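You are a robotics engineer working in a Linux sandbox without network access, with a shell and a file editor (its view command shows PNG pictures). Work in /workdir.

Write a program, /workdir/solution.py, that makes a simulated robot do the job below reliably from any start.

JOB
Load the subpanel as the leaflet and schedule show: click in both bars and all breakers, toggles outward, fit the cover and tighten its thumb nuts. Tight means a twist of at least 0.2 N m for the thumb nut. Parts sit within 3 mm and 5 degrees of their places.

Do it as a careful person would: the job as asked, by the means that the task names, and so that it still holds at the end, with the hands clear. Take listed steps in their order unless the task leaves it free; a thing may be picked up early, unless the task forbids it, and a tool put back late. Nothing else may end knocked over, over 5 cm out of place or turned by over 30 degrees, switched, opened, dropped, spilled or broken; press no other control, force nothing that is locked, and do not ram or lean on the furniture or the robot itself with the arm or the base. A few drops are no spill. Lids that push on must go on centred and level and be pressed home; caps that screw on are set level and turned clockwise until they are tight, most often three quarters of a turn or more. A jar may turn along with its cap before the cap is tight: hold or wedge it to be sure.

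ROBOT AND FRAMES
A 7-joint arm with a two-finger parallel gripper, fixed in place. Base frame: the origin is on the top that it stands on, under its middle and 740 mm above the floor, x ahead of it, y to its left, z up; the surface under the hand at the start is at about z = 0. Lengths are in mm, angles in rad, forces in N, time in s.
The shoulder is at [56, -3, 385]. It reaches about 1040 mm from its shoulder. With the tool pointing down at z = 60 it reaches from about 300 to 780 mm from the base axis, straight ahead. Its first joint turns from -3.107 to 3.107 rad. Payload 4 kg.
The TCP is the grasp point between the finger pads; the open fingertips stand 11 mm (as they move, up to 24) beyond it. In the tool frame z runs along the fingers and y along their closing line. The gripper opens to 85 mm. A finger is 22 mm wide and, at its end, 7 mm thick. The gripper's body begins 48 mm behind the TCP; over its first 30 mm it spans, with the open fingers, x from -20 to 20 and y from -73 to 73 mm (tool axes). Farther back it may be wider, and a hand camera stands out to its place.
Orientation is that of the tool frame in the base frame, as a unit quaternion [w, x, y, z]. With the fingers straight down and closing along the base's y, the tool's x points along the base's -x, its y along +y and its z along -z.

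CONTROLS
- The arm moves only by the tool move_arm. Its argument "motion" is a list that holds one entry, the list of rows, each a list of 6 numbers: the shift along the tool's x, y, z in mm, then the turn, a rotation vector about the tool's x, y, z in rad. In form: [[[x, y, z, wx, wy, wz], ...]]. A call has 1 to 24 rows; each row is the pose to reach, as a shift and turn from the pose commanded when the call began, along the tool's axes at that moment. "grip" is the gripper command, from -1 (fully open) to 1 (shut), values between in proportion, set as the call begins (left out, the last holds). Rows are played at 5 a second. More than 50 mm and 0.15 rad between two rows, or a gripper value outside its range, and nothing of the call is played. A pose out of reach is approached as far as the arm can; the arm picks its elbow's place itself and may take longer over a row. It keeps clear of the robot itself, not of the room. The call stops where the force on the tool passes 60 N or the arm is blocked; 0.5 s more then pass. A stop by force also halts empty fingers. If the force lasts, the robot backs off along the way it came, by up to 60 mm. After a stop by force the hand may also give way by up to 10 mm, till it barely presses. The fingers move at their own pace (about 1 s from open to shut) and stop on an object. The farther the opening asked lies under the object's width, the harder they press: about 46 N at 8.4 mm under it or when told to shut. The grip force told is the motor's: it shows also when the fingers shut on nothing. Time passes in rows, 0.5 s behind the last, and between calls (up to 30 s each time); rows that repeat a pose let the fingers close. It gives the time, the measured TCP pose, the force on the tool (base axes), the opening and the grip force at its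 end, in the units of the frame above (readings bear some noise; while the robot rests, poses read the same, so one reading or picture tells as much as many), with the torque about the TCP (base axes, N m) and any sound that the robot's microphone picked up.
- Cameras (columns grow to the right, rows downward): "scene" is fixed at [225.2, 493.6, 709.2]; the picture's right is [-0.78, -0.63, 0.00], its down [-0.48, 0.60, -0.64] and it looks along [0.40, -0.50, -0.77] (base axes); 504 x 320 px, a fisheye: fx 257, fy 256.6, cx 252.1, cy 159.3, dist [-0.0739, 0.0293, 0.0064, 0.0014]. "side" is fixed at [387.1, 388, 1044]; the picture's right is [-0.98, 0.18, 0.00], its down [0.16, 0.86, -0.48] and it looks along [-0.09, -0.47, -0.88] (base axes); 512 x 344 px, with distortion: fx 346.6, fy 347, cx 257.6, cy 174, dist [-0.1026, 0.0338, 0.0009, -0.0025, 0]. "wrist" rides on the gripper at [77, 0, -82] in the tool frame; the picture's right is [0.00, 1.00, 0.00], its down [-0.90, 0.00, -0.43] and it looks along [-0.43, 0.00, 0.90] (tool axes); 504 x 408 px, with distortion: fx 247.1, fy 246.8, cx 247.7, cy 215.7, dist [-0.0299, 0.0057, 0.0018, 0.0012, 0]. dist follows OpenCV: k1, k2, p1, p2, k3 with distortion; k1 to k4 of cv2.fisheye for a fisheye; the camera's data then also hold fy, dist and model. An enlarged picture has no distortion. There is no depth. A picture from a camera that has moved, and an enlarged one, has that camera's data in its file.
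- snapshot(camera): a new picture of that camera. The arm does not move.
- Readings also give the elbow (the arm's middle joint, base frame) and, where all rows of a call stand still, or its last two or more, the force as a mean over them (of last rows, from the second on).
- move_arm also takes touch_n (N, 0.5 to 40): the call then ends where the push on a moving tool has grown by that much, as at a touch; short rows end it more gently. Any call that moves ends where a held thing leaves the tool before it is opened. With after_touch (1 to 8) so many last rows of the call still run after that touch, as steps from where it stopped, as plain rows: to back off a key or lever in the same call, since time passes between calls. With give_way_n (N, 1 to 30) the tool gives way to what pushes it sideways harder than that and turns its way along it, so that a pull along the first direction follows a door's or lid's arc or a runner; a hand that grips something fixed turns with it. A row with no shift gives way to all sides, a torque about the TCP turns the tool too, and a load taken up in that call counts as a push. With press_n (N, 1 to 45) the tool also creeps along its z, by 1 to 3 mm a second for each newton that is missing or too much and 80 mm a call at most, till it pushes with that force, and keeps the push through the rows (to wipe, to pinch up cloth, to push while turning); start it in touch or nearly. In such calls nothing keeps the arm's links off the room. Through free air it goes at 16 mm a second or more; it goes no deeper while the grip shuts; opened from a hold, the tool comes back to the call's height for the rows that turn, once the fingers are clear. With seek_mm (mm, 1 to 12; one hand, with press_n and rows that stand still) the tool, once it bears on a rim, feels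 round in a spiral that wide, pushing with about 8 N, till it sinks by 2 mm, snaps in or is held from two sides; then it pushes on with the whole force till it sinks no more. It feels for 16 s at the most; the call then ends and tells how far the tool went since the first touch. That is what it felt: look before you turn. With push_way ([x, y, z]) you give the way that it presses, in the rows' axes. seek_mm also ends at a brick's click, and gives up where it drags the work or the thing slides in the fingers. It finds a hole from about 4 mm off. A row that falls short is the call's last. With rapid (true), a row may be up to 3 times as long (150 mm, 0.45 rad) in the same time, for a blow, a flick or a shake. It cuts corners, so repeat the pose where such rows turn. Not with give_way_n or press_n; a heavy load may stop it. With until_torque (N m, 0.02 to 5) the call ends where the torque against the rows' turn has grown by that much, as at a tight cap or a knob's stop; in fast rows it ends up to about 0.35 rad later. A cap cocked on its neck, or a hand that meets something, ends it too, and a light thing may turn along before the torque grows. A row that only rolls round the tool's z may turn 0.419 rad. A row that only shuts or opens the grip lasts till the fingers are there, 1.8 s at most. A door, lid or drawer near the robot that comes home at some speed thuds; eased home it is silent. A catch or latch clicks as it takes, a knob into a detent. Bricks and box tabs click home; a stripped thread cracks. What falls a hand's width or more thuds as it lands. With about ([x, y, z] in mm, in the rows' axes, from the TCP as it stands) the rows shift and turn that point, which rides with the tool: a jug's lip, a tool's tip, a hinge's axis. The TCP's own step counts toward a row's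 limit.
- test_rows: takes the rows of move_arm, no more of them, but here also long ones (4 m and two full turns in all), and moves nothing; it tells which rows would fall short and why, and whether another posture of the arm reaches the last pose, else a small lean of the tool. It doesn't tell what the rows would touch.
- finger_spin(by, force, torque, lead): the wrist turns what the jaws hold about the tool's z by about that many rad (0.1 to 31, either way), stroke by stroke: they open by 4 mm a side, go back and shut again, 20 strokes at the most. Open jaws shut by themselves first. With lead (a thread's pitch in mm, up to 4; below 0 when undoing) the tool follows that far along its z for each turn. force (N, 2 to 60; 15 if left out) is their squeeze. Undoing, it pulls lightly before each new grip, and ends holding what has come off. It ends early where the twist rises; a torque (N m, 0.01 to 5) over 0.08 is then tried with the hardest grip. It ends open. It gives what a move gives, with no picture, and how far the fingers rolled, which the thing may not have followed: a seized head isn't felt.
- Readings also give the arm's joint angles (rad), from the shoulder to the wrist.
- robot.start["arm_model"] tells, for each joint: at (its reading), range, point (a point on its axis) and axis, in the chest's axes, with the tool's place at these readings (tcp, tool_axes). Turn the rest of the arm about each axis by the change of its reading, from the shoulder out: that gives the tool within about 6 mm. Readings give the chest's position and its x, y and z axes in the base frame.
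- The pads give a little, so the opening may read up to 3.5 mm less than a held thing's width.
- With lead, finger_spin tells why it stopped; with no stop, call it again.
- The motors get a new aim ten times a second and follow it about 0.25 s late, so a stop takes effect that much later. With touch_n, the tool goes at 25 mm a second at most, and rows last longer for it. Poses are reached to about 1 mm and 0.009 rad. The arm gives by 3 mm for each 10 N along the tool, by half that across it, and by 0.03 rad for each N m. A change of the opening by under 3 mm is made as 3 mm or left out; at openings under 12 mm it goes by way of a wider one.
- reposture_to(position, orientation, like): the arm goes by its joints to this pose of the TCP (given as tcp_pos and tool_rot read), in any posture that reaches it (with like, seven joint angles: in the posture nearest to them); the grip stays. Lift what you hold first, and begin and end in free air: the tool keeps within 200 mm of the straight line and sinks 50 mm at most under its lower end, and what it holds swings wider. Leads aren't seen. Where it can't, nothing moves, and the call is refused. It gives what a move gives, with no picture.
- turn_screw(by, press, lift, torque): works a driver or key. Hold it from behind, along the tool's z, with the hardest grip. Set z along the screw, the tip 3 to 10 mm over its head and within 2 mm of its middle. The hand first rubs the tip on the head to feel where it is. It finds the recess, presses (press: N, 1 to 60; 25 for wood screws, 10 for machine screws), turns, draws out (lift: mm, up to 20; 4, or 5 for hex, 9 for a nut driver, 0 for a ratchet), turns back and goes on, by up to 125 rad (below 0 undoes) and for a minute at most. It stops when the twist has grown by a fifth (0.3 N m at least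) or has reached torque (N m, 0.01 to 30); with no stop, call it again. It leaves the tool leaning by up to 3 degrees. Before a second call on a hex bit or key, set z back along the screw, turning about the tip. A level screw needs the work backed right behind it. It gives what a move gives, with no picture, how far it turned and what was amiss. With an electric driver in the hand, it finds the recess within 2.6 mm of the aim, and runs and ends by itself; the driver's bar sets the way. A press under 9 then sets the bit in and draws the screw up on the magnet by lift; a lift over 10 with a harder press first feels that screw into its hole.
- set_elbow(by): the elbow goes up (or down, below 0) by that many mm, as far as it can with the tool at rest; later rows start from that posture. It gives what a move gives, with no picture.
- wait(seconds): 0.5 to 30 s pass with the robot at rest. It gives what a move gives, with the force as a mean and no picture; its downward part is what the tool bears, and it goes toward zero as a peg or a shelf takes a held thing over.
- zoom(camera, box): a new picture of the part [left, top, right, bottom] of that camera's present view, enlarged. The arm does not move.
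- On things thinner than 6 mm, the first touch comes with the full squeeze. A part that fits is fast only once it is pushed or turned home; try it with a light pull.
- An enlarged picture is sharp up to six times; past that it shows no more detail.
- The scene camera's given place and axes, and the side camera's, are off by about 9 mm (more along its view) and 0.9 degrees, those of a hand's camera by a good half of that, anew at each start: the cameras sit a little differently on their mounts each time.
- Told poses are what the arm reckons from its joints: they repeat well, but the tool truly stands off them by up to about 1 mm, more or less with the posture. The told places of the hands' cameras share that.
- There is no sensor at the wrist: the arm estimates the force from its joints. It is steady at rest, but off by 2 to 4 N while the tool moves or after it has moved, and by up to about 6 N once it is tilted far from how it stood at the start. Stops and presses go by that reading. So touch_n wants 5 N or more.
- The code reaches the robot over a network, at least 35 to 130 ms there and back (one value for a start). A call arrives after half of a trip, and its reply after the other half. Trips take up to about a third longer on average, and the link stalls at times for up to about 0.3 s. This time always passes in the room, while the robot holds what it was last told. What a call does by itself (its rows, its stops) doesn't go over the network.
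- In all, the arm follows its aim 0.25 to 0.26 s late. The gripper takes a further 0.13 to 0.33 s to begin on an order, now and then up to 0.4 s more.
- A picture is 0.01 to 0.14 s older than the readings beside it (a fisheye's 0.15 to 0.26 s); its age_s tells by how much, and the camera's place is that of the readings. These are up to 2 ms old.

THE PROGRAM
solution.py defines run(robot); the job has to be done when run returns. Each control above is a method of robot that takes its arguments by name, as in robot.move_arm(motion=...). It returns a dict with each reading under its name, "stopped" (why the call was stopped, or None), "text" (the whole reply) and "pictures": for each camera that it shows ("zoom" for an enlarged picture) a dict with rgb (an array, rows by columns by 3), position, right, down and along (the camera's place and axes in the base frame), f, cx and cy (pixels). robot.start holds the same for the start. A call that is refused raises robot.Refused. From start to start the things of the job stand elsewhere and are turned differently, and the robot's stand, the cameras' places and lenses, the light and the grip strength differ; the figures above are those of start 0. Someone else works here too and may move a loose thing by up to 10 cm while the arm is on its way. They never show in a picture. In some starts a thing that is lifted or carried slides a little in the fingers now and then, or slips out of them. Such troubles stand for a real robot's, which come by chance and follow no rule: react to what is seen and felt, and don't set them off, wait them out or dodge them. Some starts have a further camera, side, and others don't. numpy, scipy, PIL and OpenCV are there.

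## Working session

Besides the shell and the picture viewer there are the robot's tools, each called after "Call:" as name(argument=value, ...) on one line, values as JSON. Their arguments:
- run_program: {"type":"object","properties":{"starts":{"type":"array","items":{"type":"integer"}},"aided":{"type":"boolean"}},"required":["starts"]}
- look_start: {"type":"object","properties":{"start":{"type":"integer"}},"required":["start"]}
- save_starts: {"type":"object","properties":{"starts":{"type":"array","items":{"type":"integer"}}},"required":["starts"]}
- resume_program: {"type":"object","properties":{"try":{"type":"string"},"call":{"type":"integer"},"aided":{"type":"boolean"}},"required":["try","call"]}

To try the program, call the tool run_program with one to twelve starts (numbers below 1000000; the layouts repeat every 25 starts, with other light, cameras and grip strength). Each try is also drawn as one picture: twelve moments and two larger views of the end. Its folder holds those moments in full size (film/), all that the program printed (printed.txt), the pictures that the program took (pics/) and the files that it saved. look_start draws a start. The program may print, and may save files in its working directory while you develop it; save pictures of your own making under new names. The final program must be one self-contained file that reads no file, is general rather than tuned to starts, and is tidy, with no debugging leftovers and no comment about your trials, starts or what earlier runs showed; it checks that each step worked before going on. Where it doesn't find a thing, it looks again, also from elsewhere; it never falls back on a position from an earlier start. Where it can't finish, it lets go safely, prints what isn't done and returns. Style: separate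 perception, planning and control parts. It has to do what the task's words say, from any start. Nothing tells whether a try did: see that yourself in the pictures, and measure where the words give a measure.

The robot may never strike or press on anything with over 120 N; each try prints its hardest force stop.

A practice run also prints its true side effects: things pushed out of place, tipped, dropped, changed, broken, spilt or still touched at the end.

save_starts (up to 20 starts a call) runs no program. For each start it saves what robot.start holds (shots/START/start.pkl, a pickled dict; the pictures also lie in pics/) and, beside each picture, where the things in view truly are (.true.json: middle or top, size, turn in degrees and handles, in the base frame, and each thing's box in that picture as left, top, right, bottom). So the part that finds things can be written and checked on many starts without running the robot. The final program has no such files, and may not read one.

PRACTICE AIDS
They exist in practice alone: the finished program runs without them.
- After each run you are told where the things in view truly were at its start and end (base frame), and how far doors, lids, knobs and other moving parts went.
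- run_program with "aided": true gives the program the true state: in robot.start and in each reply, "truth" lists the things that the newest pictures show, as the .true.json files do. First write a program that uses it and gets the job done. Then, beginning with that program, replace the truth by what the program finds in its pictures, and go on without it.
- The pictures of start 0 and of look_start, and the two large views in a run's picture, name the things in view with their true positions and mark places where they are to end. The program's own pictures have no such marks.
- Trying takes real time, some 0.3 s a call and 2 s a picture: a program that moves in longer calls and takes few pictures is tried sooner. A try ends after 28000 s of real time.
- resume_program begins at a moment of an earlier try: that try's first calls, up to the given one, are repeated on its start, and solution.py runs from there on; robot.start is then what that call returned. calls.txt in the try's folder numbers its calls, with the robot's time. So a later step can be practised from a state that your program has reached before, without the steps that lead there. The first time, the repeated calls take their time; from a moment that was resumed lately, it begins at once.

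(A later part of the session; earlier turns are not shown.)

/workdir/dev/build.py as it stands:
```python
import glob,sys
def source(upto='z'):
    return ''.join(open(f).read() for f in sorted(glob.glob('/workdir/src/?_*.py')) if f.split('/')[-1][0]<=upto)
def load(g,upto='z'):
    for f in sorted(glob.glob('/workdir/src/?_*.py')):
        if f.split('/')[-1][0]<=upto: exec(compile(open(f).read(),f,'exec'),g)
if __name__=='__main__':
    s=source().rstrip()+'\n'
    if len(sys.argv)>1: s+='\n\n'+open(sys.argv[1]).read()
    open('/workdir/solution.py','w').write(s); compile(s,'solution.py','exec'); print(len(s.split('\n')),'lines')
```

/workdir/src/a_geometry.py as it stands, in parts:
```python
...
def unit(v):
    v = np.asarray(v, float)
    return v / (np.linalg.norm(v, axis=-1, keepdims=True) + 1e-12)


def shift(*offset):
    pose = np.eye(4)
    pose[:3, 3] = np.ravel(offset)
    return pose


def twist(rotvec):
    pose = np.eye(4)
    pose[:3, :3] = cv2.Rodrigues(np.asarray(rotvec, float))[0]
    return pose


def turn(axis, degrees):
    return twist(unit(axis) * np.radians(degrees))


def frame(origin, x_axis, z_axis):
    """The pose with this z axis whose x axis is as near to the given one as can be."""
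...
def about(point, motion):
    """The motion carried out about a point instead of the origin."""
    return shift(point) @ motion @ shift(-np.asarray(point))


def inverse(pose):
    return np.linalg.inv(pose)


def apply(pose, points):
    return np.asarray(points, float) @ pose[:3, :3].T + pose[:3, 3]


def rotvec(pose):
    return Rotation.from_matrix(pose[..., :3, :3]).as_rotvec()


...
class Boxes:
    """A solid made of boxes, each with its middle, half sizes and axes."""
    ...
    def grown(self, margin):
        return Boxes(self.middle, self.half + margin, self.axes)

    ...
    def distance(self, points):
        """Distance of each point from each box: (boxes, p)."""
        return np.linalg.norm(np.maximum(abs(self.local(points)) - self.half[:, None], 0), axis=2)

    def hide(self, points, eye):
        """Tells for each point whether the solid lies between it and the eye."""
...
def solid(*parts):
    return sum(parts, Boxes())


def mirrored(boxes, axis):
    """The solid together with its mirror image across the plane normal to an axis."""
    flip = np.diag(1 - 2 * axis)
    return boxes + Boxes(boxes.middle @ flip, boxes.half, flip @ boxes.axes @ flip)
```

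```bash
cd /workdir/src; cat > b_things.py <<'E'
# ======================================================================================
# The robot's and the job's things
# ======================================================================================

FULL_OPENING = 85.0
CAMERA_ON_TOOL = frame([77, 0, -82], Y, np.array([-0.4317, 0, 0.902]))


def fingertip(opening):
    """How far the fingertips stand beyond the TCP: they swing forward as they close."""
    return np.sqrt(57.5 ** 2 - (opening / 2 - 5.5) ** 2) - 33.2


def link(a, b, half_width, half_thickness):
    """A finger link between two (y, z) points of the tool frame."""
    a, b = np.array([0, *a]), np.array([0, *b])
    return box(half_width, half_thickness, np.linalg.norm(b - a) / 2).at(frame((a + b) / 2, X, b - a))


@lru_cache(maxsize=None)
def fingers(opening):
    pad, tip = opening / 2, fingertip(opening)
    return mirrored(solid(
        box(11, (pad, pad + 7.5), (tip - 20, tip)),
        box(11, (pad, pad + 10), (tip - 38, tip - 20)),
        box(14, (pad + 1, pad + 15), (tip - 52, tip - 37)),
        link((pad + 8, tip - 42), (pad + 30, tip - 51), 14, 7),
        link((13, -78), (pad + 8, tip - 44), 20, 6),
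        box(14, (25, max(pad + 31, 62)), (-95, tip - 50))), Y)


@lru_cache(maxsize=None)
def hand(opening):
    """Fingers, palm, camera and wrist in the tool frame."""
    return fingers(opening) + solid(box(30, 38, (-90, -64)), box(39, 39, (-150, -90)), box(42, 42, (-350, -150)),
                                    box((35, 102), 26, (-135, -70)), box((35, 85), 46, (-185, -145)))


class Shape:
    """A solid with points along the edges that a camera can see on it."""

    def __init__(self, body, step, bevel=0.0, rings=(), drawn=None):
        self.body = body
        self.drawn = body if drawn is None else drawn
        corners = body.corners()
        self.low, self.high = corners.min(0), corners.max(0)
        self.middle, self.radius = (self.low + self.high) / 2, np.linalg.norm(self.high - self.low) / 2
        rows = [self.box_edges(step, bevel)] + [self.ring_edge(step, *ring) for ring in rings]
        self.sharp, self.points, self.tangents = (np.vstack(column) for column in zip(*rows))

    def box_edges(self, step, bevel):
        rows = []
        for middle, half, axes in zip(self.drawn.middle, self.drawn.half, self.drawn.axes):
            for along, s, t in itertools.product(range(3), (-1, 1), (-1, 1)):
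                count = int(2 * (half[along] - 1) / step + 0.6)
                u, v = s * axes[:, along - 1], t * axes[:, along - 2]
                for k in range(count):
                    run = (half[along] - 1) * ((2 * k + 1) / count - 1)
                    rows.append([middle + run * axes[:, along] + half[along - 1] * u + half[along - 2] * v,
                                 axes[:, along], u, v])
        point, tangent, u, v = np.reshape(rows, (-1, 4, 3)).transpose(1, 0, 2)
        filled = sum((self.drawn.distance(point + 0.2 * (s * u + t * v)) == 0).any(0).astype(int)
                     for s, t in itertools.product((-1, 1), (-1, 1)))
        rounded = point - bevel * (u + v) * (filled == 1)[:, None]
        keep = filled % 2 == 1
        return point[keep], rounded[keep], tangent[keep]

    @staticmethod
    def ring_edge(step, middle, radius):
        angle = np.linspace(0, 2 * np.pi, max(8, int(2 * np.pi * radius / step)), endpoint=False)
        point = middle + radius * np.column_stack([np.cos(angle), np.sin(angle), 0 * angle])
        return point, point, np.column_stack([-np.sin(angle), np.cos(angle), 0 * angle])


# The panel's frame: x to the right, y to the back where the lugs are, origin under its middle.
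PITCH, COLUMN, SLOT_FLOOR, BAR_COLUMN, BAR_FLOOR, STUD, COVER_SEAT = 25.4, 41.5, 14.0, 113.2, 38.0, 107.0, 66.0
RED_LUG = np.array([-35.0, 107.0, 24.0])


def bar_holder(x, half_length):
    lips = mirrored(mirrored(box((7.7, 10.2), (20, half_length + 3.1), (BAR_FLOOR, 42)), X)
                    + box(7.7, (half_length + 0.6, half_length + 3.1), (BAR_FLOOR, 42)), Y)
    return (box(10.2, half_length + 3.1, (4, BAR_FLOOR)) + lips).at(shift(x, 0, 0))


def panel_shape():
    body = solid(
        box(145, 125, (0, 4)), mirrored(box((143, 145), 125, (4, 66)), X), mirrored(box(143, (123, 125), (4, 66)), Y),
        box(83.7, 90, (4, SLOT_FLOOR)), mirrored(box((80.2, 83.7), 90, (SLOT_FLOOR, 21)), X),
        *[box(80.2, (k * PITCH - 1, k * PITCH + 1), (SLOT_FLOOR, 18.5)) for k in np.arange(-3.5, 4)],
        box(2.4, 89, (SLOT_FLOOR, 26)), bar_holder(-BAR_COLUMN, 70), bar_holder(BAR_COLUMN, 45))
    round_parts = (mirrored(box(5.5, (STUD - 5.5, STUD + 5.5), (4, COVER_SEAT))
                            + box(2.5, (STUD - 2.5, STUD + 2.5), (COVER_SEAT, 84)), Y)
                   + mirrored(box((24, 46), (96, 118), (4, 34)), X))
    return Shape(body + round_parts, step=9, drawn=body)


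def cover_shape():
    body = solid(mirrored(box((64, 145), 125, (0, 2)), X), mirrored(box(64, (91, 125), (0, 2)), Y),
                 box(19, 91, (0, 2)), box(8, 66, (2, 18)))
    return Shape(body, step=8, rings=[(np.array([0, side * STUD, 2.0]), 4.0) for side in (-1, 1)])


def breaker_shape(poles):
    """Origin under its middle; the toggle sits toward +x, which is to face outward."""
    half = poles * PITCH / 2 - 0.3
    body = solid(box(38, half - 1.2, (0, 5.5)), box(38, half, (5.5, 44)), box(21, half, (44, 58)),
                 box((1.5, 14), half - 4.5, (58, 68)))
    return Shape(body, step=4, bevel=0.3)


def bar_shape(length):
    return Shape(box(7, length / 2, (0, 17)), step=4, bevel=0.1)


def nut_shape():
    body = solid(*[box(12.4, 3.4, (0, 14)).at(turn(Z, angle)) for angle in range(0, 180, 30)])
    return Shape(body, step=2.5, drawn=Boxes(), rings=[(14 * Z, 12.7), (0 * Z, 12.7), (14 * Z, 2.5)])


E
cat > c_vision.py <<'E'
# ======================================================================================
# Perception: pictures, and fitting a shape's edges to them
# ======================================================================================

class View:
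    """A picture of the hand camera, with the place of the camera and of the fingers."""

    def __init__(self, picture, tool, opening, mount=np.eye(4)):
        self.rgb = picture['rgb']
        self.tone = cv2.GaussianBlur(np.sqrt(self.rgb.astype(np.float32) + 4), (0, 0), 0.7)
        self.size = np.array(self.rgb.shape[1::-1])
        self.focal = np.array([picture['f'], picture.get('fy', picture['f'])], float)
        self.centre = np.array([picture['cx'], picture['cy']], float)
        self.distortion = picture.get('dist', np.zeros(5))
        self.told = frame(picture['position'], np.array(picture['right']), picture['along'])
        self.tool, self.opening = tool, int(round(opening))
        self.fingers = (fingers(self.opening) + box(30, 38, (-90, -64))).at(tool)
        self.remount(mount)

    def remount(self, mount):
        """Takes account of how the camera truly sits on its mount."""
        self.pose = self.told @ mount
        self.eye = self.pose[:3, 3]

    def project(self, points):
        local = (points - self.eye) @ self.pose[:3, :3]
        depth = np.maximum(local[..., 2], 1e-3)
        x, y = np.clip(local[..., 0] / depth, -2, 2), np.clip(local[..., 1] / depth, -2, 2)
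        k1, k2, p1, p2, k3 = self.distortion
        r2 = x * x + y * y
        radial = 1 + r2 * (k1 + r2 * (k2 + r2 * k3))
        bent = np.stack([x * radial + 2 * p1 * x * y + p2 * (r2 + 2 * x * x),
                         y * radial + 2 * p2 * x * y + p1 * (r2 + 2 * y * y)], -1)
        return bent * self.focal + self.centre

    def frames(self, points, border=4):
        pixels = self.project(points)
        return ((pixels > border) & (pixels < self.size - 1 - border)).all(-1)

    def shows(self, points, blockers):
        """Tells which points lie in the picture with neither the fingers nor a blocker before them."""
        shown = self.frames(points)
        if shown.any():
            middle = points[shown].mean(0)
            spread = np.linalg.norm(points[shown] - middle, axis=1).max()
            sight = np.linspace(middle, self.eye, int(np.linalg.norm(self.eye - middle) / 30) + 2)
            blockers = self.fingers.grown(1.5) + blockers
            near = blockers[blockers.distance(sight).min(1) < spread + 15]
            shown[shown] = ~near.hide(points[shown], self.eye)
        return shown

    def sample(self, image, pixels):
        flat = pixels.reshape(len(pixels), -1, 2).astype(np.float32)
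        values = cv2.remap(image, flat, None, cv2.INTER_LINEAR, borderMode=cv2.BORDER_REPLICATE)
        return values.reshape(pixels.shape[:-1] + image.shape[2:])


@dataclass
class Edges:
    """What pictures show across a shape's edges: per edge point, the nearest steps in colour."""
    point: np.ndarray
    across: np.ndarray
    pixel: np.ndarray
    offset: np.ndarray
    strength: np.ndarray

    @staticmethod
    def joined(parts):
        return Edges(*(np.concatenate(column) for column in zip(*(vars(part).values() for part in parts))))

    def match(self, moved, spread):
        """Offset and weight of the step that suits each point best once it has moved across."""
        spread = np.maximum(spread, 0.7 * self.pixel)[:, None]
        weight = self.strength * np.exp(-0.5 * ((self.offset - moved[..., None]) / spread) ** 2)
        best = weight.argmax(-1)
        return self.offset[np.arange(len(self.point)), best], weight.max(-1)

    def slopes(self, pivot):
        """How far each point moves across its edge for a shift, and a turn about the pivot."""
        return np.hstack([self.across, np.cross(self.point - pivot, self.across)])


def find_edges(shape, pose, view, reach, blockers):
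    """Looks for colour steps within `reach` of each visible edge point; None if there are few."""
    eye = apply(inverse(pose), view.eye)
    facing = np.linalg.norm(np.cross(unit(shape.points - eye), shape.tangents), axis=1) > 0.3
    seen = facing & view.frames(apply(pose, shape.points))
    seen[seen] = ~shape.body.grown(-0.15).hide(shape.sharp[seen], eye)
    seen[seen] = view.shows(apply(pose, shape.points[seen]), blockers)
    if seen.sum() < 6:
        return None
    point, tangent = apply(pose, shape.points[seen]), shape.tangents[seen] @ pose[:3, :3].T
    across = unit(np.cross(point - view.eye, tangent))
    at = view.project(point)
    along = unit(view.project(point + 0.5 * tangent) - at)
    normal = along[:, ::-1] * [-1, 1]
    per_mm = ((view.project(point + 0.5 * across) - at) * normal).sum(1) * 2
    normal, pixel = normal * np.sign(per_mm)[:, None], 1 / abs(per_mm)
    span = int(np.clip(reach / np.median(pixel), 2, 60)) + 2
    run = np.arange(-span, span + 0.1, 0.5)
    grid = (at[:, None, None] + run[:, None, None] * normal[:, None, None]
            + np.array([-1.5, 0, 1.5])[:, None] * along[:, None, None])
    strip = view.sample(view.tone, grid)
    profile = strip.mean(2)
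    step = np.linalg.norm(profile[:, 2:] - profile[:, :-2], axis=2)
    askew = np.linalg.norm(strip[:, 2:-2, 2] - strip[:, 2:-2, 0], axis=2) / 3
    before, here, after = step[:, :-2], step[:, 1:-1], step[:, 2:]
    peak = (here > before) & (here >= after)
    offset = run[2:-2] + 0.25 * (before - after) / np.minimum(before + after - 2 * here, -1e-6)
    clear = np.maximum(here - askew, 0) * peak
    strength = clear ** 2 / (clear ** 2 + 0.3 ** 2)
    order = np.argsort(-strength * (1 - 0.3 * abs(run[2:-2]) / span), axis=1)[:, :5]
    strength = np.pad(np.take_along_axis(strength, order, 1), ((0, 0), (0, 5 - order.shape[1])))
    offset = np.pad(np.take_along_axis(offset * peak, order, 1), ((0, 0), (0, 5 - order.shape[1])))
    return Edges(point, across, pixel, offset * pixel[:, None], strength)


def settle(edges, slopes, spread, start=None, known=0.0):
    """Least squares on the matched steps, drawn ever tighter. The unknowns are scaled so that
    1 is their usual size; `known` is how far they have strayed from their usual value already."""
    change = np.zeros(slopes.shape[1]) if start is None else start
    for width in np.geomspace(max(spread, 0.25), 0.25, 6):
        offset, weight = edges.match(slopes @ change, width)
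        weight = weight / (edges.pixel ** 2 + 0.3 ** 2)
        system = slopes.T @ (slopes * weight[:, None]) + np.eye(len(change))
        change = np.linalg.solve(system, slopes.T @ (weight * offset) - known)
    return change


def scan(edges, slopes, reach):
    """The best of a grid of values of the first three unknowns, and the grid's step in mm."""
    step = max(reach / 5, 0.8 * np.median(edges.pixel))
    ticks = np.arange(-int(reach / step), int(reach / step) + 1) * step
    scale = np.percentile(abs(slopes[:, :3]), 95, axis=0) + 1e-3
    grid = np.array(list(itertools.product(*[ticks[abs(ticks) <= 3 * s] / s for s in scale])))
    some = slice(None, None, len(slopes) // 200 + 1)
    few = Edges(*(column[some] for column in vars(edges).values()))
    votes = few.match(grid @ slopes[some, :3].T, 0.6 * step)[1].mean(1)
    return np.pad(grid[votes.argmax()], (0, slopes.shape[1] - 3)), step


def freedom(shifts, turns):
    """The ways that a thing may move, as columns (shift, turn in rad) of their usual size. The
    first two shifts and the first turn are the ones that are searched widely."""
    columns = [np.r_[v, 0, 0, 0] for v in shifts] + [np.r_[0, 0, 0, np.radians(v)] for v in turns]
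    columns.insert(2, columns.pop(len(shifts)))
    return np.column_stack(columns)


FLAT = freedom([10 * X, 10 * Y], [10 * Z])
NEARLY_FLAT = freedom([10 * X, 10 * Y, 0.7 * Z], [10 * Z, 0.2 * X, 0.2 * Y])
ANY_WAY = freedom([10 * X, 10 * Y, 10 * Z], [10 * Z, 5 * X, 5 * Y])


@dataclass
class Fit:
    pose: np.ndarray
    score: float = 0.0      # the share of the visible edges that the pictures bear out
    seen: float = 0.0       # how many edge points were visible, against all that the shape has


def fit(shape, pose, views, ways, reach, blockers=Boxes()):
    """Moves the shape in the given ways until its edges lie on those of the pictures."""
    result, total = Fit(pose), np.zeros(ways.shape[1])
    for window in [reach] + [w for w in (3.0, 1.2) if w < reach]:
        found = [find_edges(shape, result.pose, view, 1.3 * window, blockers) for view in views]
        if not any(found):
            return Fit(result.pose)
        edges = Edges.joined([part for part in found if part])
        pivot = apply(result.pose, shape.middle)
        slopes = edges.slopes(pivot) @ ways
        start, spread = scan(edges, slopes, window) if window == reach > 1.5 else (None, window / 3)
        change = settle(edges, slopes, spread, start, total)
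        total += change
        motion = ways @ change
        result = Fit(shift(motion[:3]) @ about(pivot, twist(motion[3:])) @ result.pose,
                     edges.match(slopes @ change, 0.4)[1].mean(), len(slopes) / len(shape.points))
    return result


def calibrate(shape, pose, views):
    """Finds how the camera sits on its mount, and the pose of a thing that it saw from several sides."""
    usual = np.r_[[6.0] * 3, [0.012] * 3]
    mount, total = np.eye(4), np.zeros(9)
    for view in views:
        view.remount(mount)
    loose = [fit(shape, fit(shape, pose, [view], FLAT, 22).pose, [view], ANY_WAY, 5) for view in views]
    good = [(view, each.pose) for view, each in zip(views, loose) if each.score > 0.7 * max(f.score for f in loose)]
    for stage in range(4):
        found, slopes = [], []
        for view, own_pose in good:
            edges = find_edges(shape, own_pose if stage == 0 else pose, view, 2.0, Boxes())
            if stage == 0:
                moved = edges.point - apply(pose @ inverse(own_pose), edges.point)
                edges.offset = edges.match(np.zeros(len(moved)), 0.5)[0][:, None] + (moved * edges.across).sum(1)[:, None]
                edges.strength = edges.strength.max(1, keepdims=True)
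            on_mount = -edges.slopes(view.eye) @ np.kron(np.eye(2), view.pose[:3, :3]) * usual
            found.append(edges)
            slopes.append(np.hstack([on_mount, edges.slopes(pose[:3, 3]) @ FLAT * 10]))
        change = settle(Edges.joined(found), np.vstack(slopes), 20 if stage == 0 else 1.0, known=total)
        total += change
        mount = mount @ shift(change[:3] * usual[:3]) @ twist(change[3:6] * usual[3:])
        motion = FLAT @ change[6:] * 10
        pose = shift(motion[:3]) @ about(pose[:3, 3], twist(motion[3:])) @ pose
        for view in views:
            view.remount(mount)
    return mount, fit(shape, pose, views, FLAT, 1.2)


E
cat > /workdir/dev/d.py <<'E'
import sys,pickle,glob,json,time; sys.path.insert(0,'/workdir/dev')
import build; build.load(globals())
from layouts import things as truth_things
np.set_printoptions(precision=2,suppress=True,linewidth=200)
STARTS=sorted(int(d.split('/')[-1]) for d in glob.glob('/workdir/data/*'))
def LV(f,mount=np.eye(4)):
    p=pickle.load(open(f if f.endswith('.pkl') else f+'.pkl','rb')); T=np.eye(4); T[:3,:3]=p['rot'];T[:3,3]=p['tcp']
    return View(p,T,p['opening'],mount)
def views(s,pat,mount=np.eye(4)): return [LV(f,mount) for f in sorted(glob.glob(f'/workdir/data/{s}/{pat}.pkl'))]
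def true_pose(s,name):
    t=[t for t in truth_things(s) if t['name']==name][0]; return shift(*t['centre'][:2],0)@turn(Z,t['yaw'])
def canvas(v,k=2,gain=1.0): return np.clip(cv2.resize(v.rgb[:,:,::-1],None,fx=k,fy=k,interpolation=cv2.INTER_CUBIC)*gain,0,255).astype(np.uint8)
def dots(im,v,P,col=(0,255,0),r=0):
    k=im.shape[1]/v.size[0]
    for u,w in np.round((v.project(P)+.5)*k-.5).astype(int):
        if 0<=u<im.shape[1] and 0<=w<im.shape[0]: im[max(w-r,0):w+r+1,max(u-r,0):u+r+1]=col
def draw(im,v,shape,pose,col=(0,255,0),r=0):
    ok=~shape.body.grown(-.15).hide(shape.sharp,apply(inverse(pose),v.eye)); dots(im,v,apply(pose,shape.points[ok]),col,r)
def wire(im,v,B,col=(0,255,255)):
    C=B.corners().reshape(-1,8,3)
    for c in C:
        for i in range(8):
            for b in (1,2,4):
                if not i&b: dots(im,v,np.linspace(c[i],c[i|b],int(np.linalg.norm(c[i]-c[i|b])*2)+2),col)
def mosaic(ims,nc,out='/workdir/tmp/m.png'):
    h=max(i.shape[0] for i in ims);w=max(i.shape[1] for i in ims); ims=[cv2.copyMakeBorder(i,0,h-i.shape[0],0,w-i.shape[1],0) for i in ims]
    while len(ims)%nc: ims.append(ims[0]*0)
    cv2.imwrite(out,np.vstack([np.hstack(ims[i:i+nc]) for i in range(0,len(ims),nc)]))
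def show6(T): return np.r_[T[:3,3],np.degrees(rotvec(T))]
E
cd /workdir; cat > dev/t_cal.py <<'E'
from d import *
P=panel_shape(); print(len(P.points)); M={}
for s in STARTS:
    V=views(s,'z?'); T=true_pose(s,'subpanel'); t0=time.time()
    m,f=calibrate(P,shift(6,-5,0)@T@turn(Z,1),V); t0=time.time()-t0
    each=[show6(inverse(f.pose)@fit(P,f.pose,[v],freedom([10*X,10*Y,10*Z],[10*Z]),1.2).pose)[[0,1,2,5]] for v in V]
    print(s,show6(m),round(f.score,2),show6(inverse(T)@f.pose)[[0,1,5]],'sd',np.std(each,0),round(t0,2)); M[s]=(m,f.pose)
pickle.dump(M,open('/workdir/tmp/cal.pkl','wb'))
ims=[]
for v in V[:2]:
    im=canvas(v); draw(im,v,Shape(P.body,1.5,drawn=P.drawn),f.pose); wire(im,v,v.fingers); ims.append(im)
mosaic(ims,2)
E
python dev/t_cal.py
```

```text
1600
0 [ 0.36  0.97 -0.48  0.33  0.25  0.15] 0.75 [0.24 0.58 0.23] sd [0.07 0.1  0.11 0.02] 0.83
1 [ 1.3  -2.35 -1.2   0.19  0.57 -0.15] 0.69 [0.95 0.96 0.21] sd [0.04 0.3  0.12 0.03] 0.83
2 [-0.46  1.6  11.52  0.38  0.15  0.89] 0.61 [ 1.56  0.36 -0.45] sd [0.25 0.13 0.1  0.03] 0.78
3 [ 5.09  2.24  5.27 -0.25 -0.4   0.66] 0.66 [ 0.7  -0.87 -0.29] sd [0.09 0.37 0.04 0.03] 0.85
4 [-1.96 -4.64 -8.81  0.18  0.4   0.04] 0.44 [ 2.66 -2.76  0.08] sd [0.64 0.31 0.17 0.06] 0.77
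5 [ 3.18 -1.93 -6.15  0.27  0.35 -0.31] 0.69 [-1.    0.59  0.01] sd [0.06 0.16 0.09 0.02] 0.84
6 [ 1.1   0.41 -9.54 -0.18 -0.01  0.69] 0.7 [ 0.04  0.9  -0.28] sd [0.28 0.13 0.12 0.06] 0.84
7 [-0.11  1.93 -3.99 -0.36 -0.24  0.78] 0.66 [-0.81  0.43  0.38] sd [0.1  0.1  0.09 0.05] 0.85
8 [-0.3  -0.17 -0.19 -0.22 -0.07 -0.31] 0.69 [-0.07  1.05 -0.06] sd [0.13 0.04 0.15 0.04] 0.84
11 [-0.24  3.97 -1.07  0.29  0.34 -0.63] 0.7 [-0.96  0.34 -0.18] sd [0.12 0.12 0.14 0.06] 0.83
13 [-1.04 -0.74 -9.49 -0.05  0.33  0.4 ] 0.72 [-0.76  0.13  0.12] sd [0.19 0.11 0.06 0.03] 0.82
15 [-2.11  1.05 -5.99 -0.05 -0.15 -0.12] 0.7 [-0.99  1.03  0.25] sd [0.15 0.15 0.21 0.05] 0.85
18 [ 0.76  5.54  5.13  0.01 -0.29 -0.18] 0.63 [-0.43 -1.28 -0.05] sd [0.3  0.41 0.2  0.02] 0.84
20 [ 2.38 -1.36  7.81  0.28 -0.25 -0.88] 0.65 [-0.84  0.25  1.06] sd [0.63 0.14 0.14 0.05] 0.84
22 [ 0.43 -3.2   0.35 -0.01 -0.04  0.33] 0.69 [-0.97  0.44 -0.09] sd [0.01 0.01 0.11 0.03] 0.85
```

View /workdir/tmp/m.png

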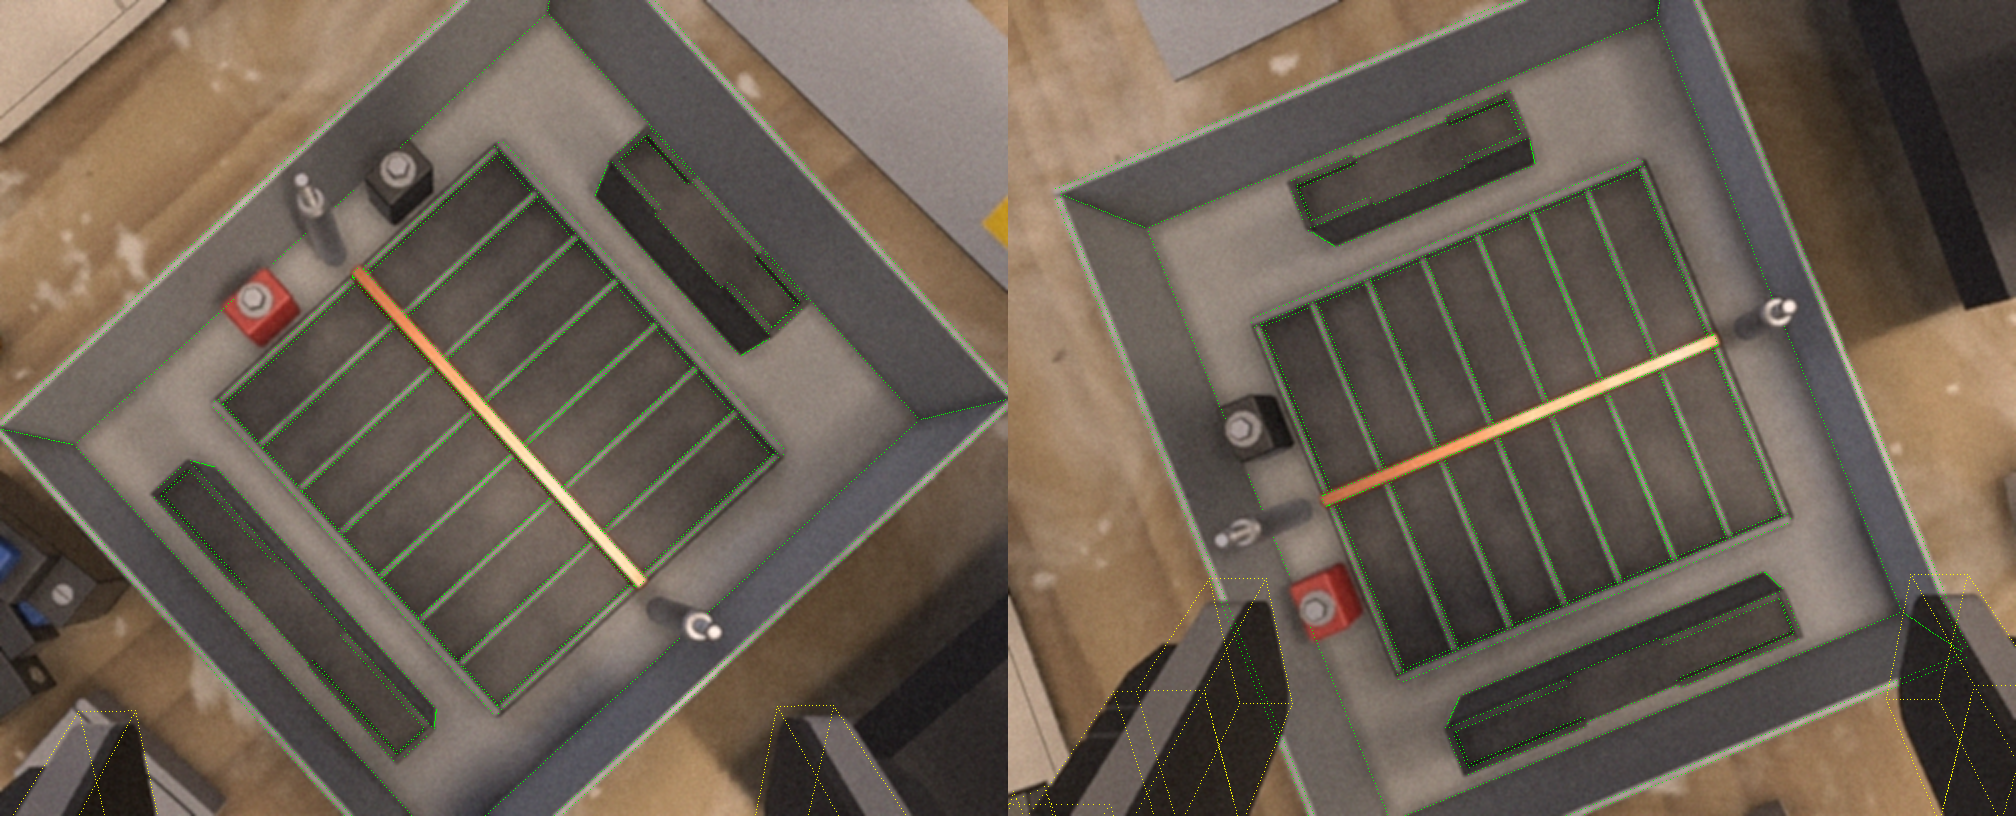

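```bash
cd /workdir; cat > dev/geo.py <<'E'
from d import *
def geofit(model,par,free,groups,poses,ways,windows=(2,1.5,1,.7,.7),step=4,tie=None,quiet=False):
    "model(par)->(drawn Boxes, extra body, rings); groups: list of lists of views; poses: per group"
    par=dict(par); poses=list(poses); k=ways.shape[1]
    for w in windows:
        D,extra,rings=model(par); S=Shape(D+extra,step,drawn=D,rings=rings)
        pert=[model({**par,n:par[n]+.01}) for n in free]
        E=[];J=[]
        for g,(V,T) in enumerate(zip(groups,poses)):
            for v in V:
                e=find_edges(S,T,v,w*1.3,Boxes())
                if e is None: continue
                P=apply(inverse(T),e.point); m=e.across@T[:3,:3]; j=np.zeros((len(P),len(free)+k*len(groups)))
                if len(D):
                    L=D.local(P)/D.half[:,None]; on=((abs(abs(L)-1)<1e-6).sum(2)>=2)&(abs(L)<1+1e-6).all(2); b=on.argmax(0); l=L[b,np.arange(len(P))]; isb=on.any(0)
                    for i,(D2,_,_) in enumerate(pert): j[:,i]=(((D2.middle[b]+(D2.axes[b]@(l*D2.half[b])[...,None])[...,0])-P)*m).sum(1)/.01*isb
                for r,(c,rad) in enumerate(rings):
                    on=(abs(np.linalg.norm(P-c,axis=1)-rad)<1e-6)&(abs(P[:,2]-c[2])<1e-6)
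                    for i,(_,_,r2) in enumerate(pert): j[on,i]=((r2[r][0]+(P[on]-c)*r2[r][1]/rad-P[on])*m[on]).sum(1)/.01
                j[:,:len(free)]*=.5
                j[:,len(free)+k*g:][:,:k]=e.slopes(apply(T,S.middle))@ways; E.append(e);J.append(j)
        e=Edges.joined(E);J=np.vstack(J); x=settle(e,J,w/1.5)
        for i,n in enumerate(free): par[n]+=x[i]*.5
        for g in range(len(groups)):
            mo=ways@x[len(free)+k*g:][:k]; poses[g]=shift(mo[:3])@about(apply(poses[g],S.middle),twist(mo[3:]))@poses[g]
    o,wt=e.match(J@x,.3)
    if not quiet: print('score',wt.mean().round(3),'rms',np.sqrt(np.average((o-J@x)**2,weights=wt)).round(3),{n:round(float(par[n]),2) for n in free})
    return par,poses
def overlay(model,par,V,T,k=2,gain=1.3):
    D,extra,rings=model(par); S=Shape(D+extra,1.,drawn=D,rings=rings); im=canvas(V,k,gain); draw(im,V,S,T); return im
E
cat > dev/g_pan2.py <<'E'
from geo import *
def model(p):
    globals().update(p)
    def holder(x,hl):
        lips=mirrored(mirrored(box((hi,ho),(gap,hl+eo),(hz,lz)),X)+box(hi,(hl+ei,hl+eo),(hz,lz)),Y)
        return (box(ho,hl+eo,(f0,hz))+lips).at(shift(x,0,0))
    D=solid(box(wx,wy,(z0,f0)),mirrored(box((wx-wt,wx),wy,(f0,wz)),X),mirrored(box(wx-wt,(wy-wt,wy),(f0,wz)),Y),
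      box(g1,3.5*pitch+dt,(f0,sf)),mirrored(box((g0,g1),3.5*pitch+dt,(sf,gz)),X),*[box(g0,(k*pitch-dt,k*pitch+dt),(sf,dz)) for k in np.arange(-3.5,4)],
      box(bx,by,(sf,bz)),holder(-hx,70),holder(hx,45),box((-l1,-l0),(m0,m1),(f0,lh)),box((l0,l1),(m0,m1),(f0,lh)))
    ex=mirrored(box(3.8,(sy-3.8,sy+3.8),(4,cz))+box(1.5,(sy-1.5,sy+1.5),(cz,sz)),Y)
    return D,ex,[(np.array([0,s*sy,z]),r) for s in(-1,1) for z,r in((sz,sr),(cz,cr))]
par=dict(wx=145,wy=125,wt=2,wz=66,z0=0,f0=2,sf=14,g0=80.2,g1=83.7,gz=21,pitch=25.4,dt=1,dz=18.5,bx=2.4,by=89,bz=26,hx=113.2,hi=7.7,ho=10.2,gap=20,ei=.6,eo=3.1,hz=38,lz=42,l0=24,l1=46,m0=96,m1=118,lh=30,sy=107,sz=84,sr=2.3,cz=66,cr=5.5)
M=pickle.load(open('tmp/cal.pkl','rb')); m,T=M[8]
G=[[LV(f,m) for f in sorted(glob.glob(f'runs/006_start8/v{i}_?.pkl'))] for i in range(8)]
P=panel_shape(); poses=[fit(P,T,V,ANY_WAY,4).pose for V in G]
free=[k for k in par if k not in('wx','dz')]
par,poses=geofit(model,par,['wz','f0','z0','hz','lz','l0','l1','m0','m1','lh','sz','cz'],G,poses,ANY_WAY,windows=(5,4,3,2))
par,poses=geofit(model,par,free,G,poses,ANY_WAY)
for p in poses: print(show6(inverse(T)@p))
mosaic([overlay(model,par,G[i][j],poses[i]) for i,j in((7,0),(7,2),(0,1),(3,3))],2)
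E
python dev/g_pan2.py
```

```text
score 0.678 rms 0.204 {'wz': 64.55, 'f0': 3.02, 'z0': -1.89, 'hz': 37.4, 'lz': 40.98, 'l0': 27.29, 'l1': 47.29, 'm0': 97.98, 'm1': 119.58, 'lh': 28.32, 'sz': 83.81, 'cz': 63.68}
score 0.739 rms 0.169 {'wy': 125.06, 'wt': 2.53, 'wz': 65.31, 'z0': -2.0, 'f0': 4.09, 'sf': 14.0, 'g0': 80.44, 'g1': 84.24, 'gz': 21.2, 'pitch': 25.45, 'dt': 1.12, 'bx': 2.44, 'by': 89.64, 'bz': 25.04, 'hx': 113.22, 'hi': 7.71, 'ho': 10.26, 'gap': 20.1, 'ei': 0.81, 'eo': 3.15, 'hz': 37.79, 'lz': 41.39, 'l0': 27.27, 'l1': 47.32, 'm0': 97.98, 'm1': 119.7, 'lh': 28.6, 'sy': 107.17, 'sz': 83.97, 'sr': 2.01, 'cz': 64.3, 'cr': 5.87}
[-0.   -0.51  1.07 -0.08 -0.11  0.04]
[ 0.41  0.48  0.65 -0.03 -0.01 -0.01]
[-0.27 -0.09  0.96  0.09 -0.11  0.04]
[ 0.47  0.57  0.94  0.18 -0.02  0.01]
[-0.22 -0.35  0.95 -0.06 -0.14 -0.01]
[-0.89  0.69  0.86  0.07  0.13 -0.01]
[ 0.96 -0.2   0.59  0.14 -0.24  0.01]
[ 0.51  0.5   0.22 -0.07 -0.07  0.06]
```

View /workdir/tmp/m.png

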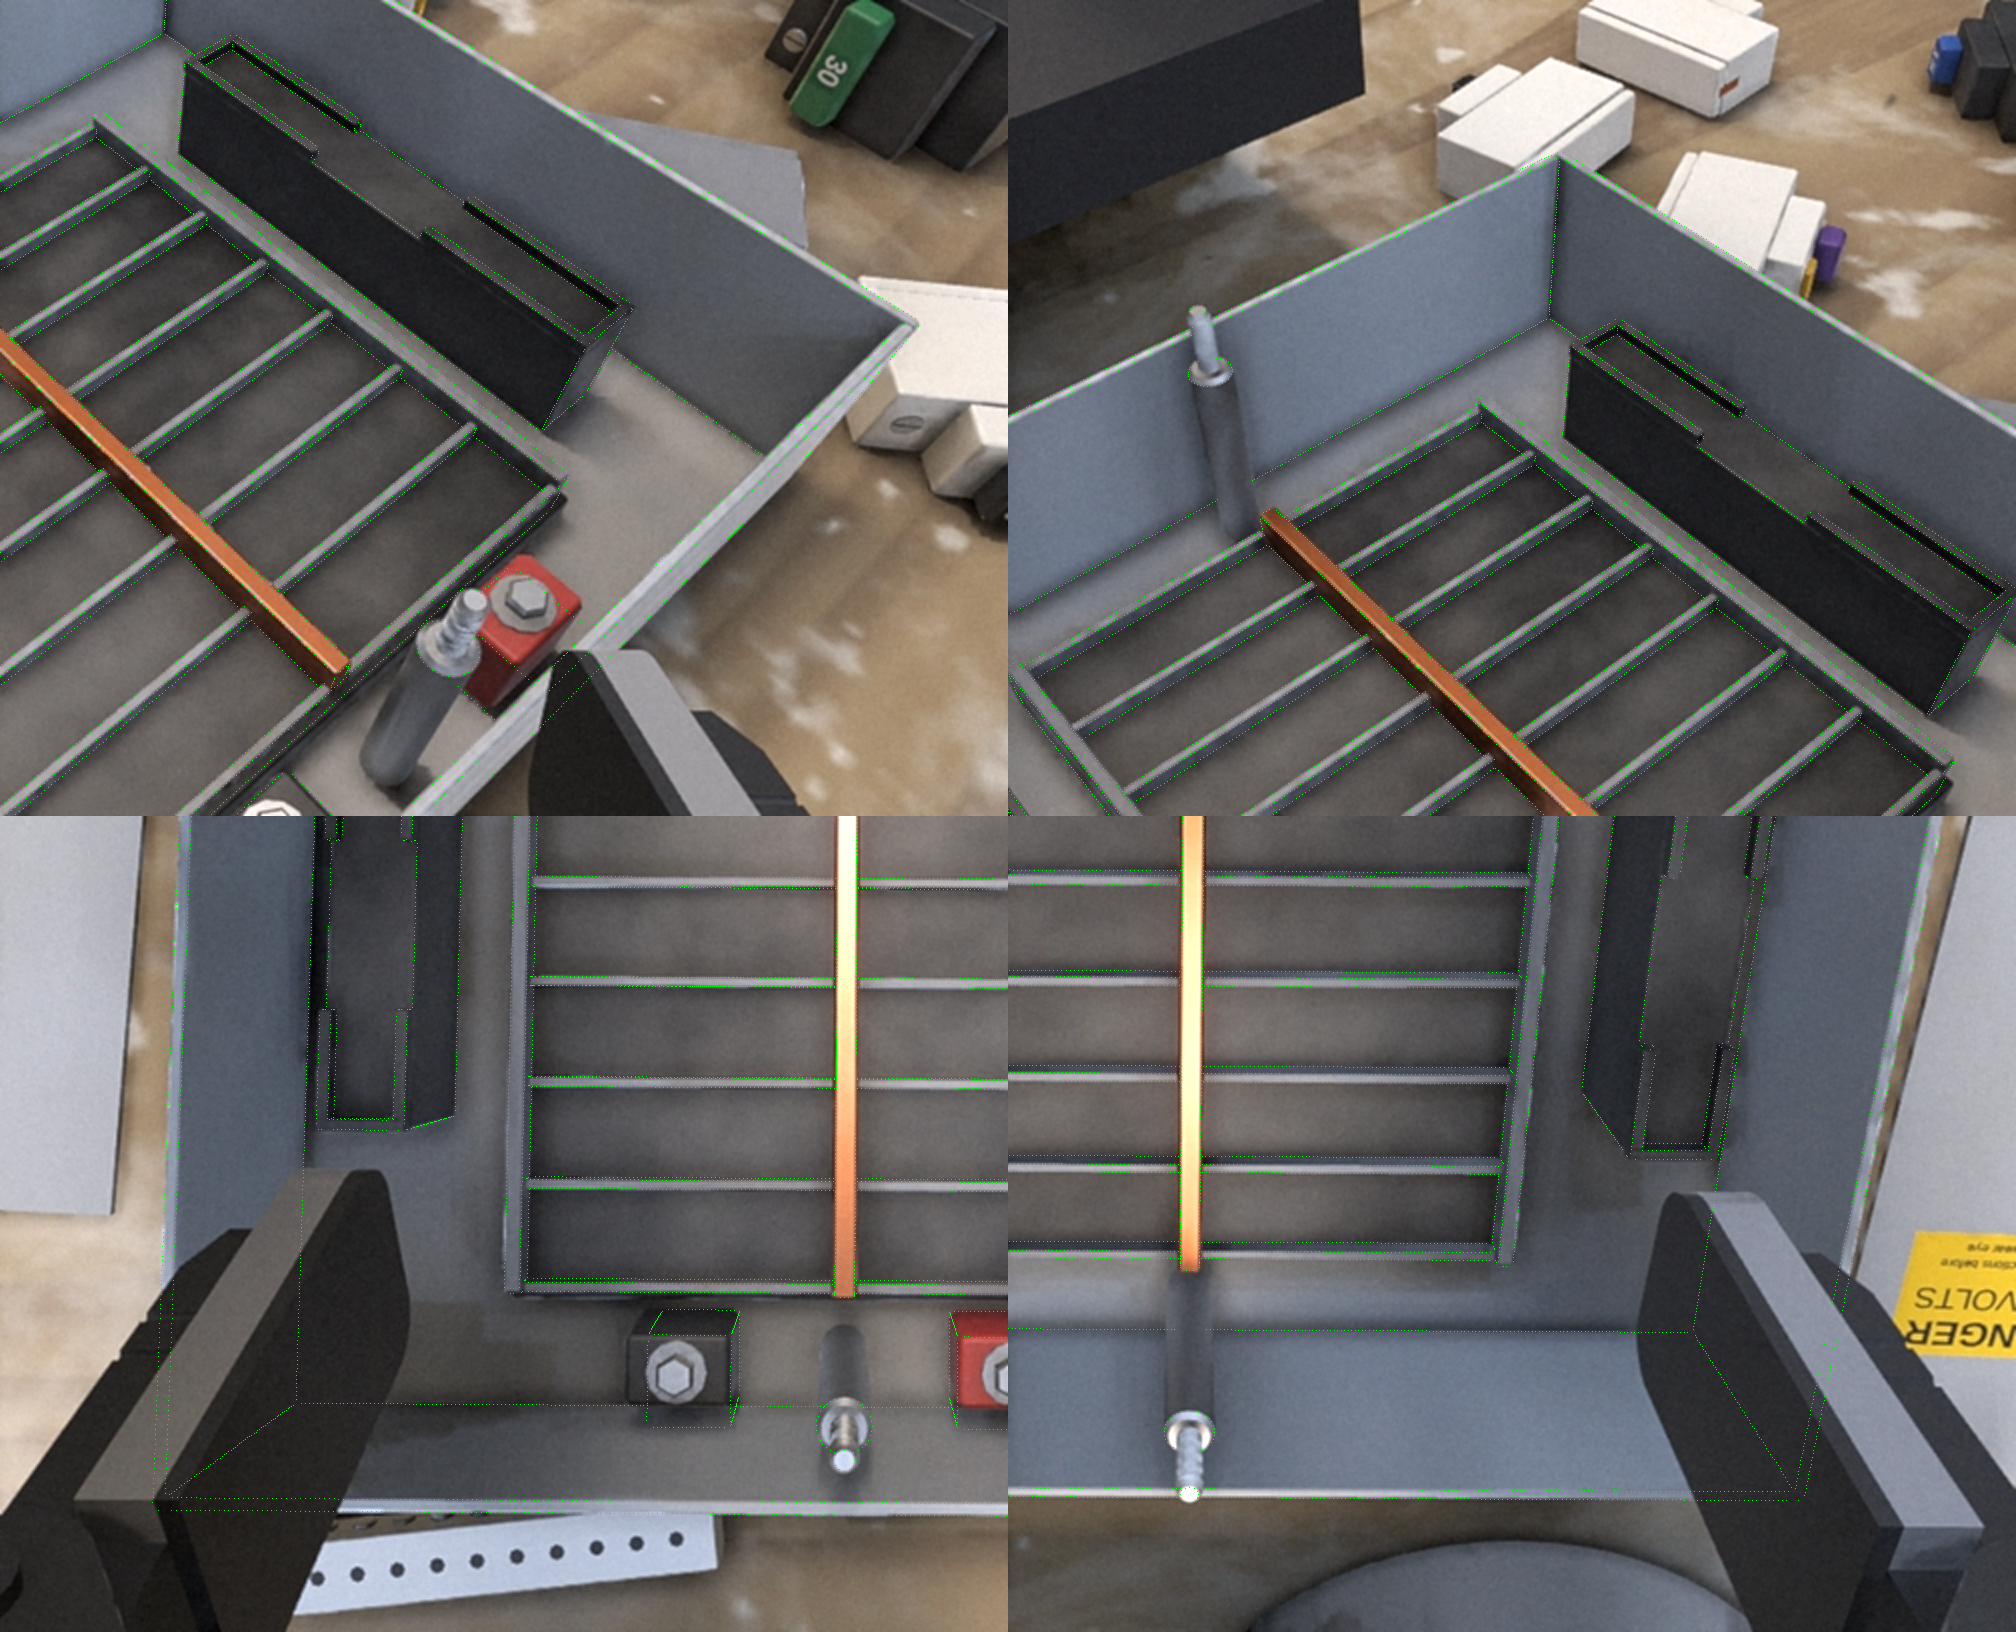

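```bash
cd /workdir; python - <<'E'
s=open('dev/g_pan2.py').read()
s=s.replace("box(g1,3.5*pitch+dt,(f0,sf))","box(g1,fy,(f0,sf))").replace("l0=24,l1=46,m0=96,m1=118,lh=30","l0=27,l1=52,m0=98,m1=116,lh=32,fy=92").replace("not in('wx','dz')","not in('pitch','sf','z0')").replace("'f0','z0',","'f0','fy',")
s=s.replace("par,poses=geofit(model,par,free,G,poses,ANY_WAY)","""for s_ in (0,1,5,11,13,22):
    for v in views(s_,'z?',M[s_][0]): G.append([v]); poses.append(fit(P,M[s_][1],[v],ANY_WAY,2).pose)
par,poses=geofit(model,par,free,G,poses,ANY_WAY)""").replace("for p in poses: print","for p in []: print")
open('dev/g_pan2.py','w').write(s)
E
python dev/g_pan2.py; cat > dev/g_br2.py <<'E'
from geo import *
M=pickle.load(open('tmp/cal.pkl','rb')); m,T=M[8]
def model(p):
    globals().update(p)
    return solid(box(bx,by,(0,bz)),box(ax,ay,(bz,az)),box(cx,cy,(az,cz)),box((t0,t1),ty,(cz,tz))),Boxes(),[]
par=dict(bx=37.6,by=11.2,bz=5.5,ax=37.7,ay=12.2,az=44,cx=20.7,cy=12.1,cz=58,t0=1.5,t1=14,ty=8,tz=68)
S=breaker_shape(1); G=[];poses=[]
def best(V,cands):
    return max((fit(S,c,V,FLAT,8) for c in cands),key=lambda f:f.score)
up=[shift(284,457,0)@turn(Z,-88+a) for a in(0,180)]
ly=[shift(200,503,12.4)@turn(Z,-44+a)@turn(X,b)@shift(0,0,-34) for a in(0,180) for b in(90,-90)]
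for k,c in((0,up),(2,ly)):
    V=[LV(f,m) for f in sorted(glob.glob(f'runs/007_start8/b?_{k}.pkl'))]; f=best(V,c); print(f.score,show6(f.pose))
    for v in V:
        g=fit(S,f.pose,[v],freedom([10*X,10*Y,10*Z],[10*Z,.2*X,.2*Y]),2); G.append([v]);poses.append(g.pose); print('  ',round(g.score,2),show6(g.pose@shift(0,0,34)@inverse(f.pose@shift(0,0,34)))[3:],apply(g.pose,[0,0,34])-apply(f.pose,[0,0,34]))
par,poses=geofit(model,par,[k for k in par if k not in('cz',)],G,poses,freedom([10*X,10*Y,.3*Z],[10*Z,.2*X,.2*Y]),windows=(1,.8,.7,.7),step=1.5)
mosaic([overlay(model,par,G[i][0],poses[i],k=1.5) for i in (0,2,4,6,8,10)],3)
E
python dev/g_br2.py
```

```text
score 0.68 rms 0.205 {'wz': 64.55, 'f0': 3.03, 'fy': 91.42, 'hz': 37.44, 'lz': 41.01, 'l0': 27.39, 'l1': 52.42, 'm0': 97.97, 'm1': 114.65, 'lh': 28.38, 'sz': 83.83, 'cz': 63.71}
score 0.808 rms 0.202 {'wx': 145.09, 'wy': 125.14, 'wt': 2.54, 'wz': 58.98, 'f0': -9.41, 'g0': 80.68, 'g1': 84.15, 'gz': 14.31, 'dt': 0.79, 'dz': 13.74, 'bx': 2.36, 'by': 89.71, 'bz': 18.33, 'hx': 113.32, 'hi': 7.74, 'ho': 10.27, 'gap': 20.06, 'ei': 1.09, 'eo': 3.25, 'hz': 31.09, 'lz': 34.9, 'l0': 27.31, 'l1': 52.6, 'm0': 98.26, 'm1': 113.84, 'lh': 21.99, 'fy': 89.69, 'sy': 107.26, 'sz': 77.65, 'sr': 1.98, 'cz': 57.11, 'cr': 5.15}
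0.6417146017322582 [284.79 457.42   0.     0.     0.    92.19]
   0.88 [-0.07 -0.23  0.34] [ 0.36  0.53 -1.  ]
   0.87 [-0.12 -0.19  0.28] [ 0.7  -0.43  1.01]
   0.86 [ 0.03 -0.17  0.23] [-0.09 -0.31  0.96]
   0.7 [ 0.03 -0.14  0.28] [ 0.5   0.51 -0.16]
   0.81 [-0.09 -0.09  0.28] [-0.36  1.04 -1.26]
   0.63 [0.09 0.12 0.27] [-0.66 -0.55 -1.51]
0.5786119325396016 [ 225.26  528.2    12.4   -41.07 -101.44  101.44]
   0.77 [ 0.1  -0.02 -0.06] [ 0.28 -0.07  0.3 ]
   0.77 [ 0.03 -0.11  0.02] [-0.32  0.09 -2.01]
   0.74 [-0.02 -0.18 -0.01] [-0.97  0.15 -1.27]
   0.71 [-0.22  0.08  0.11] [-0.49  0.96 -0.66]
   0.71 [ 0.03  0.04 -0.02] [-1.62  1.61 -2.48]
   0.62 [-0.21  0.03 -0.05] [-1.34  0.28 -1.81]
score 0.714 rms 0.13 {'bx': 37.52, 'by': 10.61, 'bz': 5.19, 'ax': 37.79, 'ay': 12.02, 'az': 43.87, 'cx': 20.58, 'cy': 12.02, 't0': 1.5, 't1': 13.53, 'ty': 7.79, 'tz': 67.67}
```

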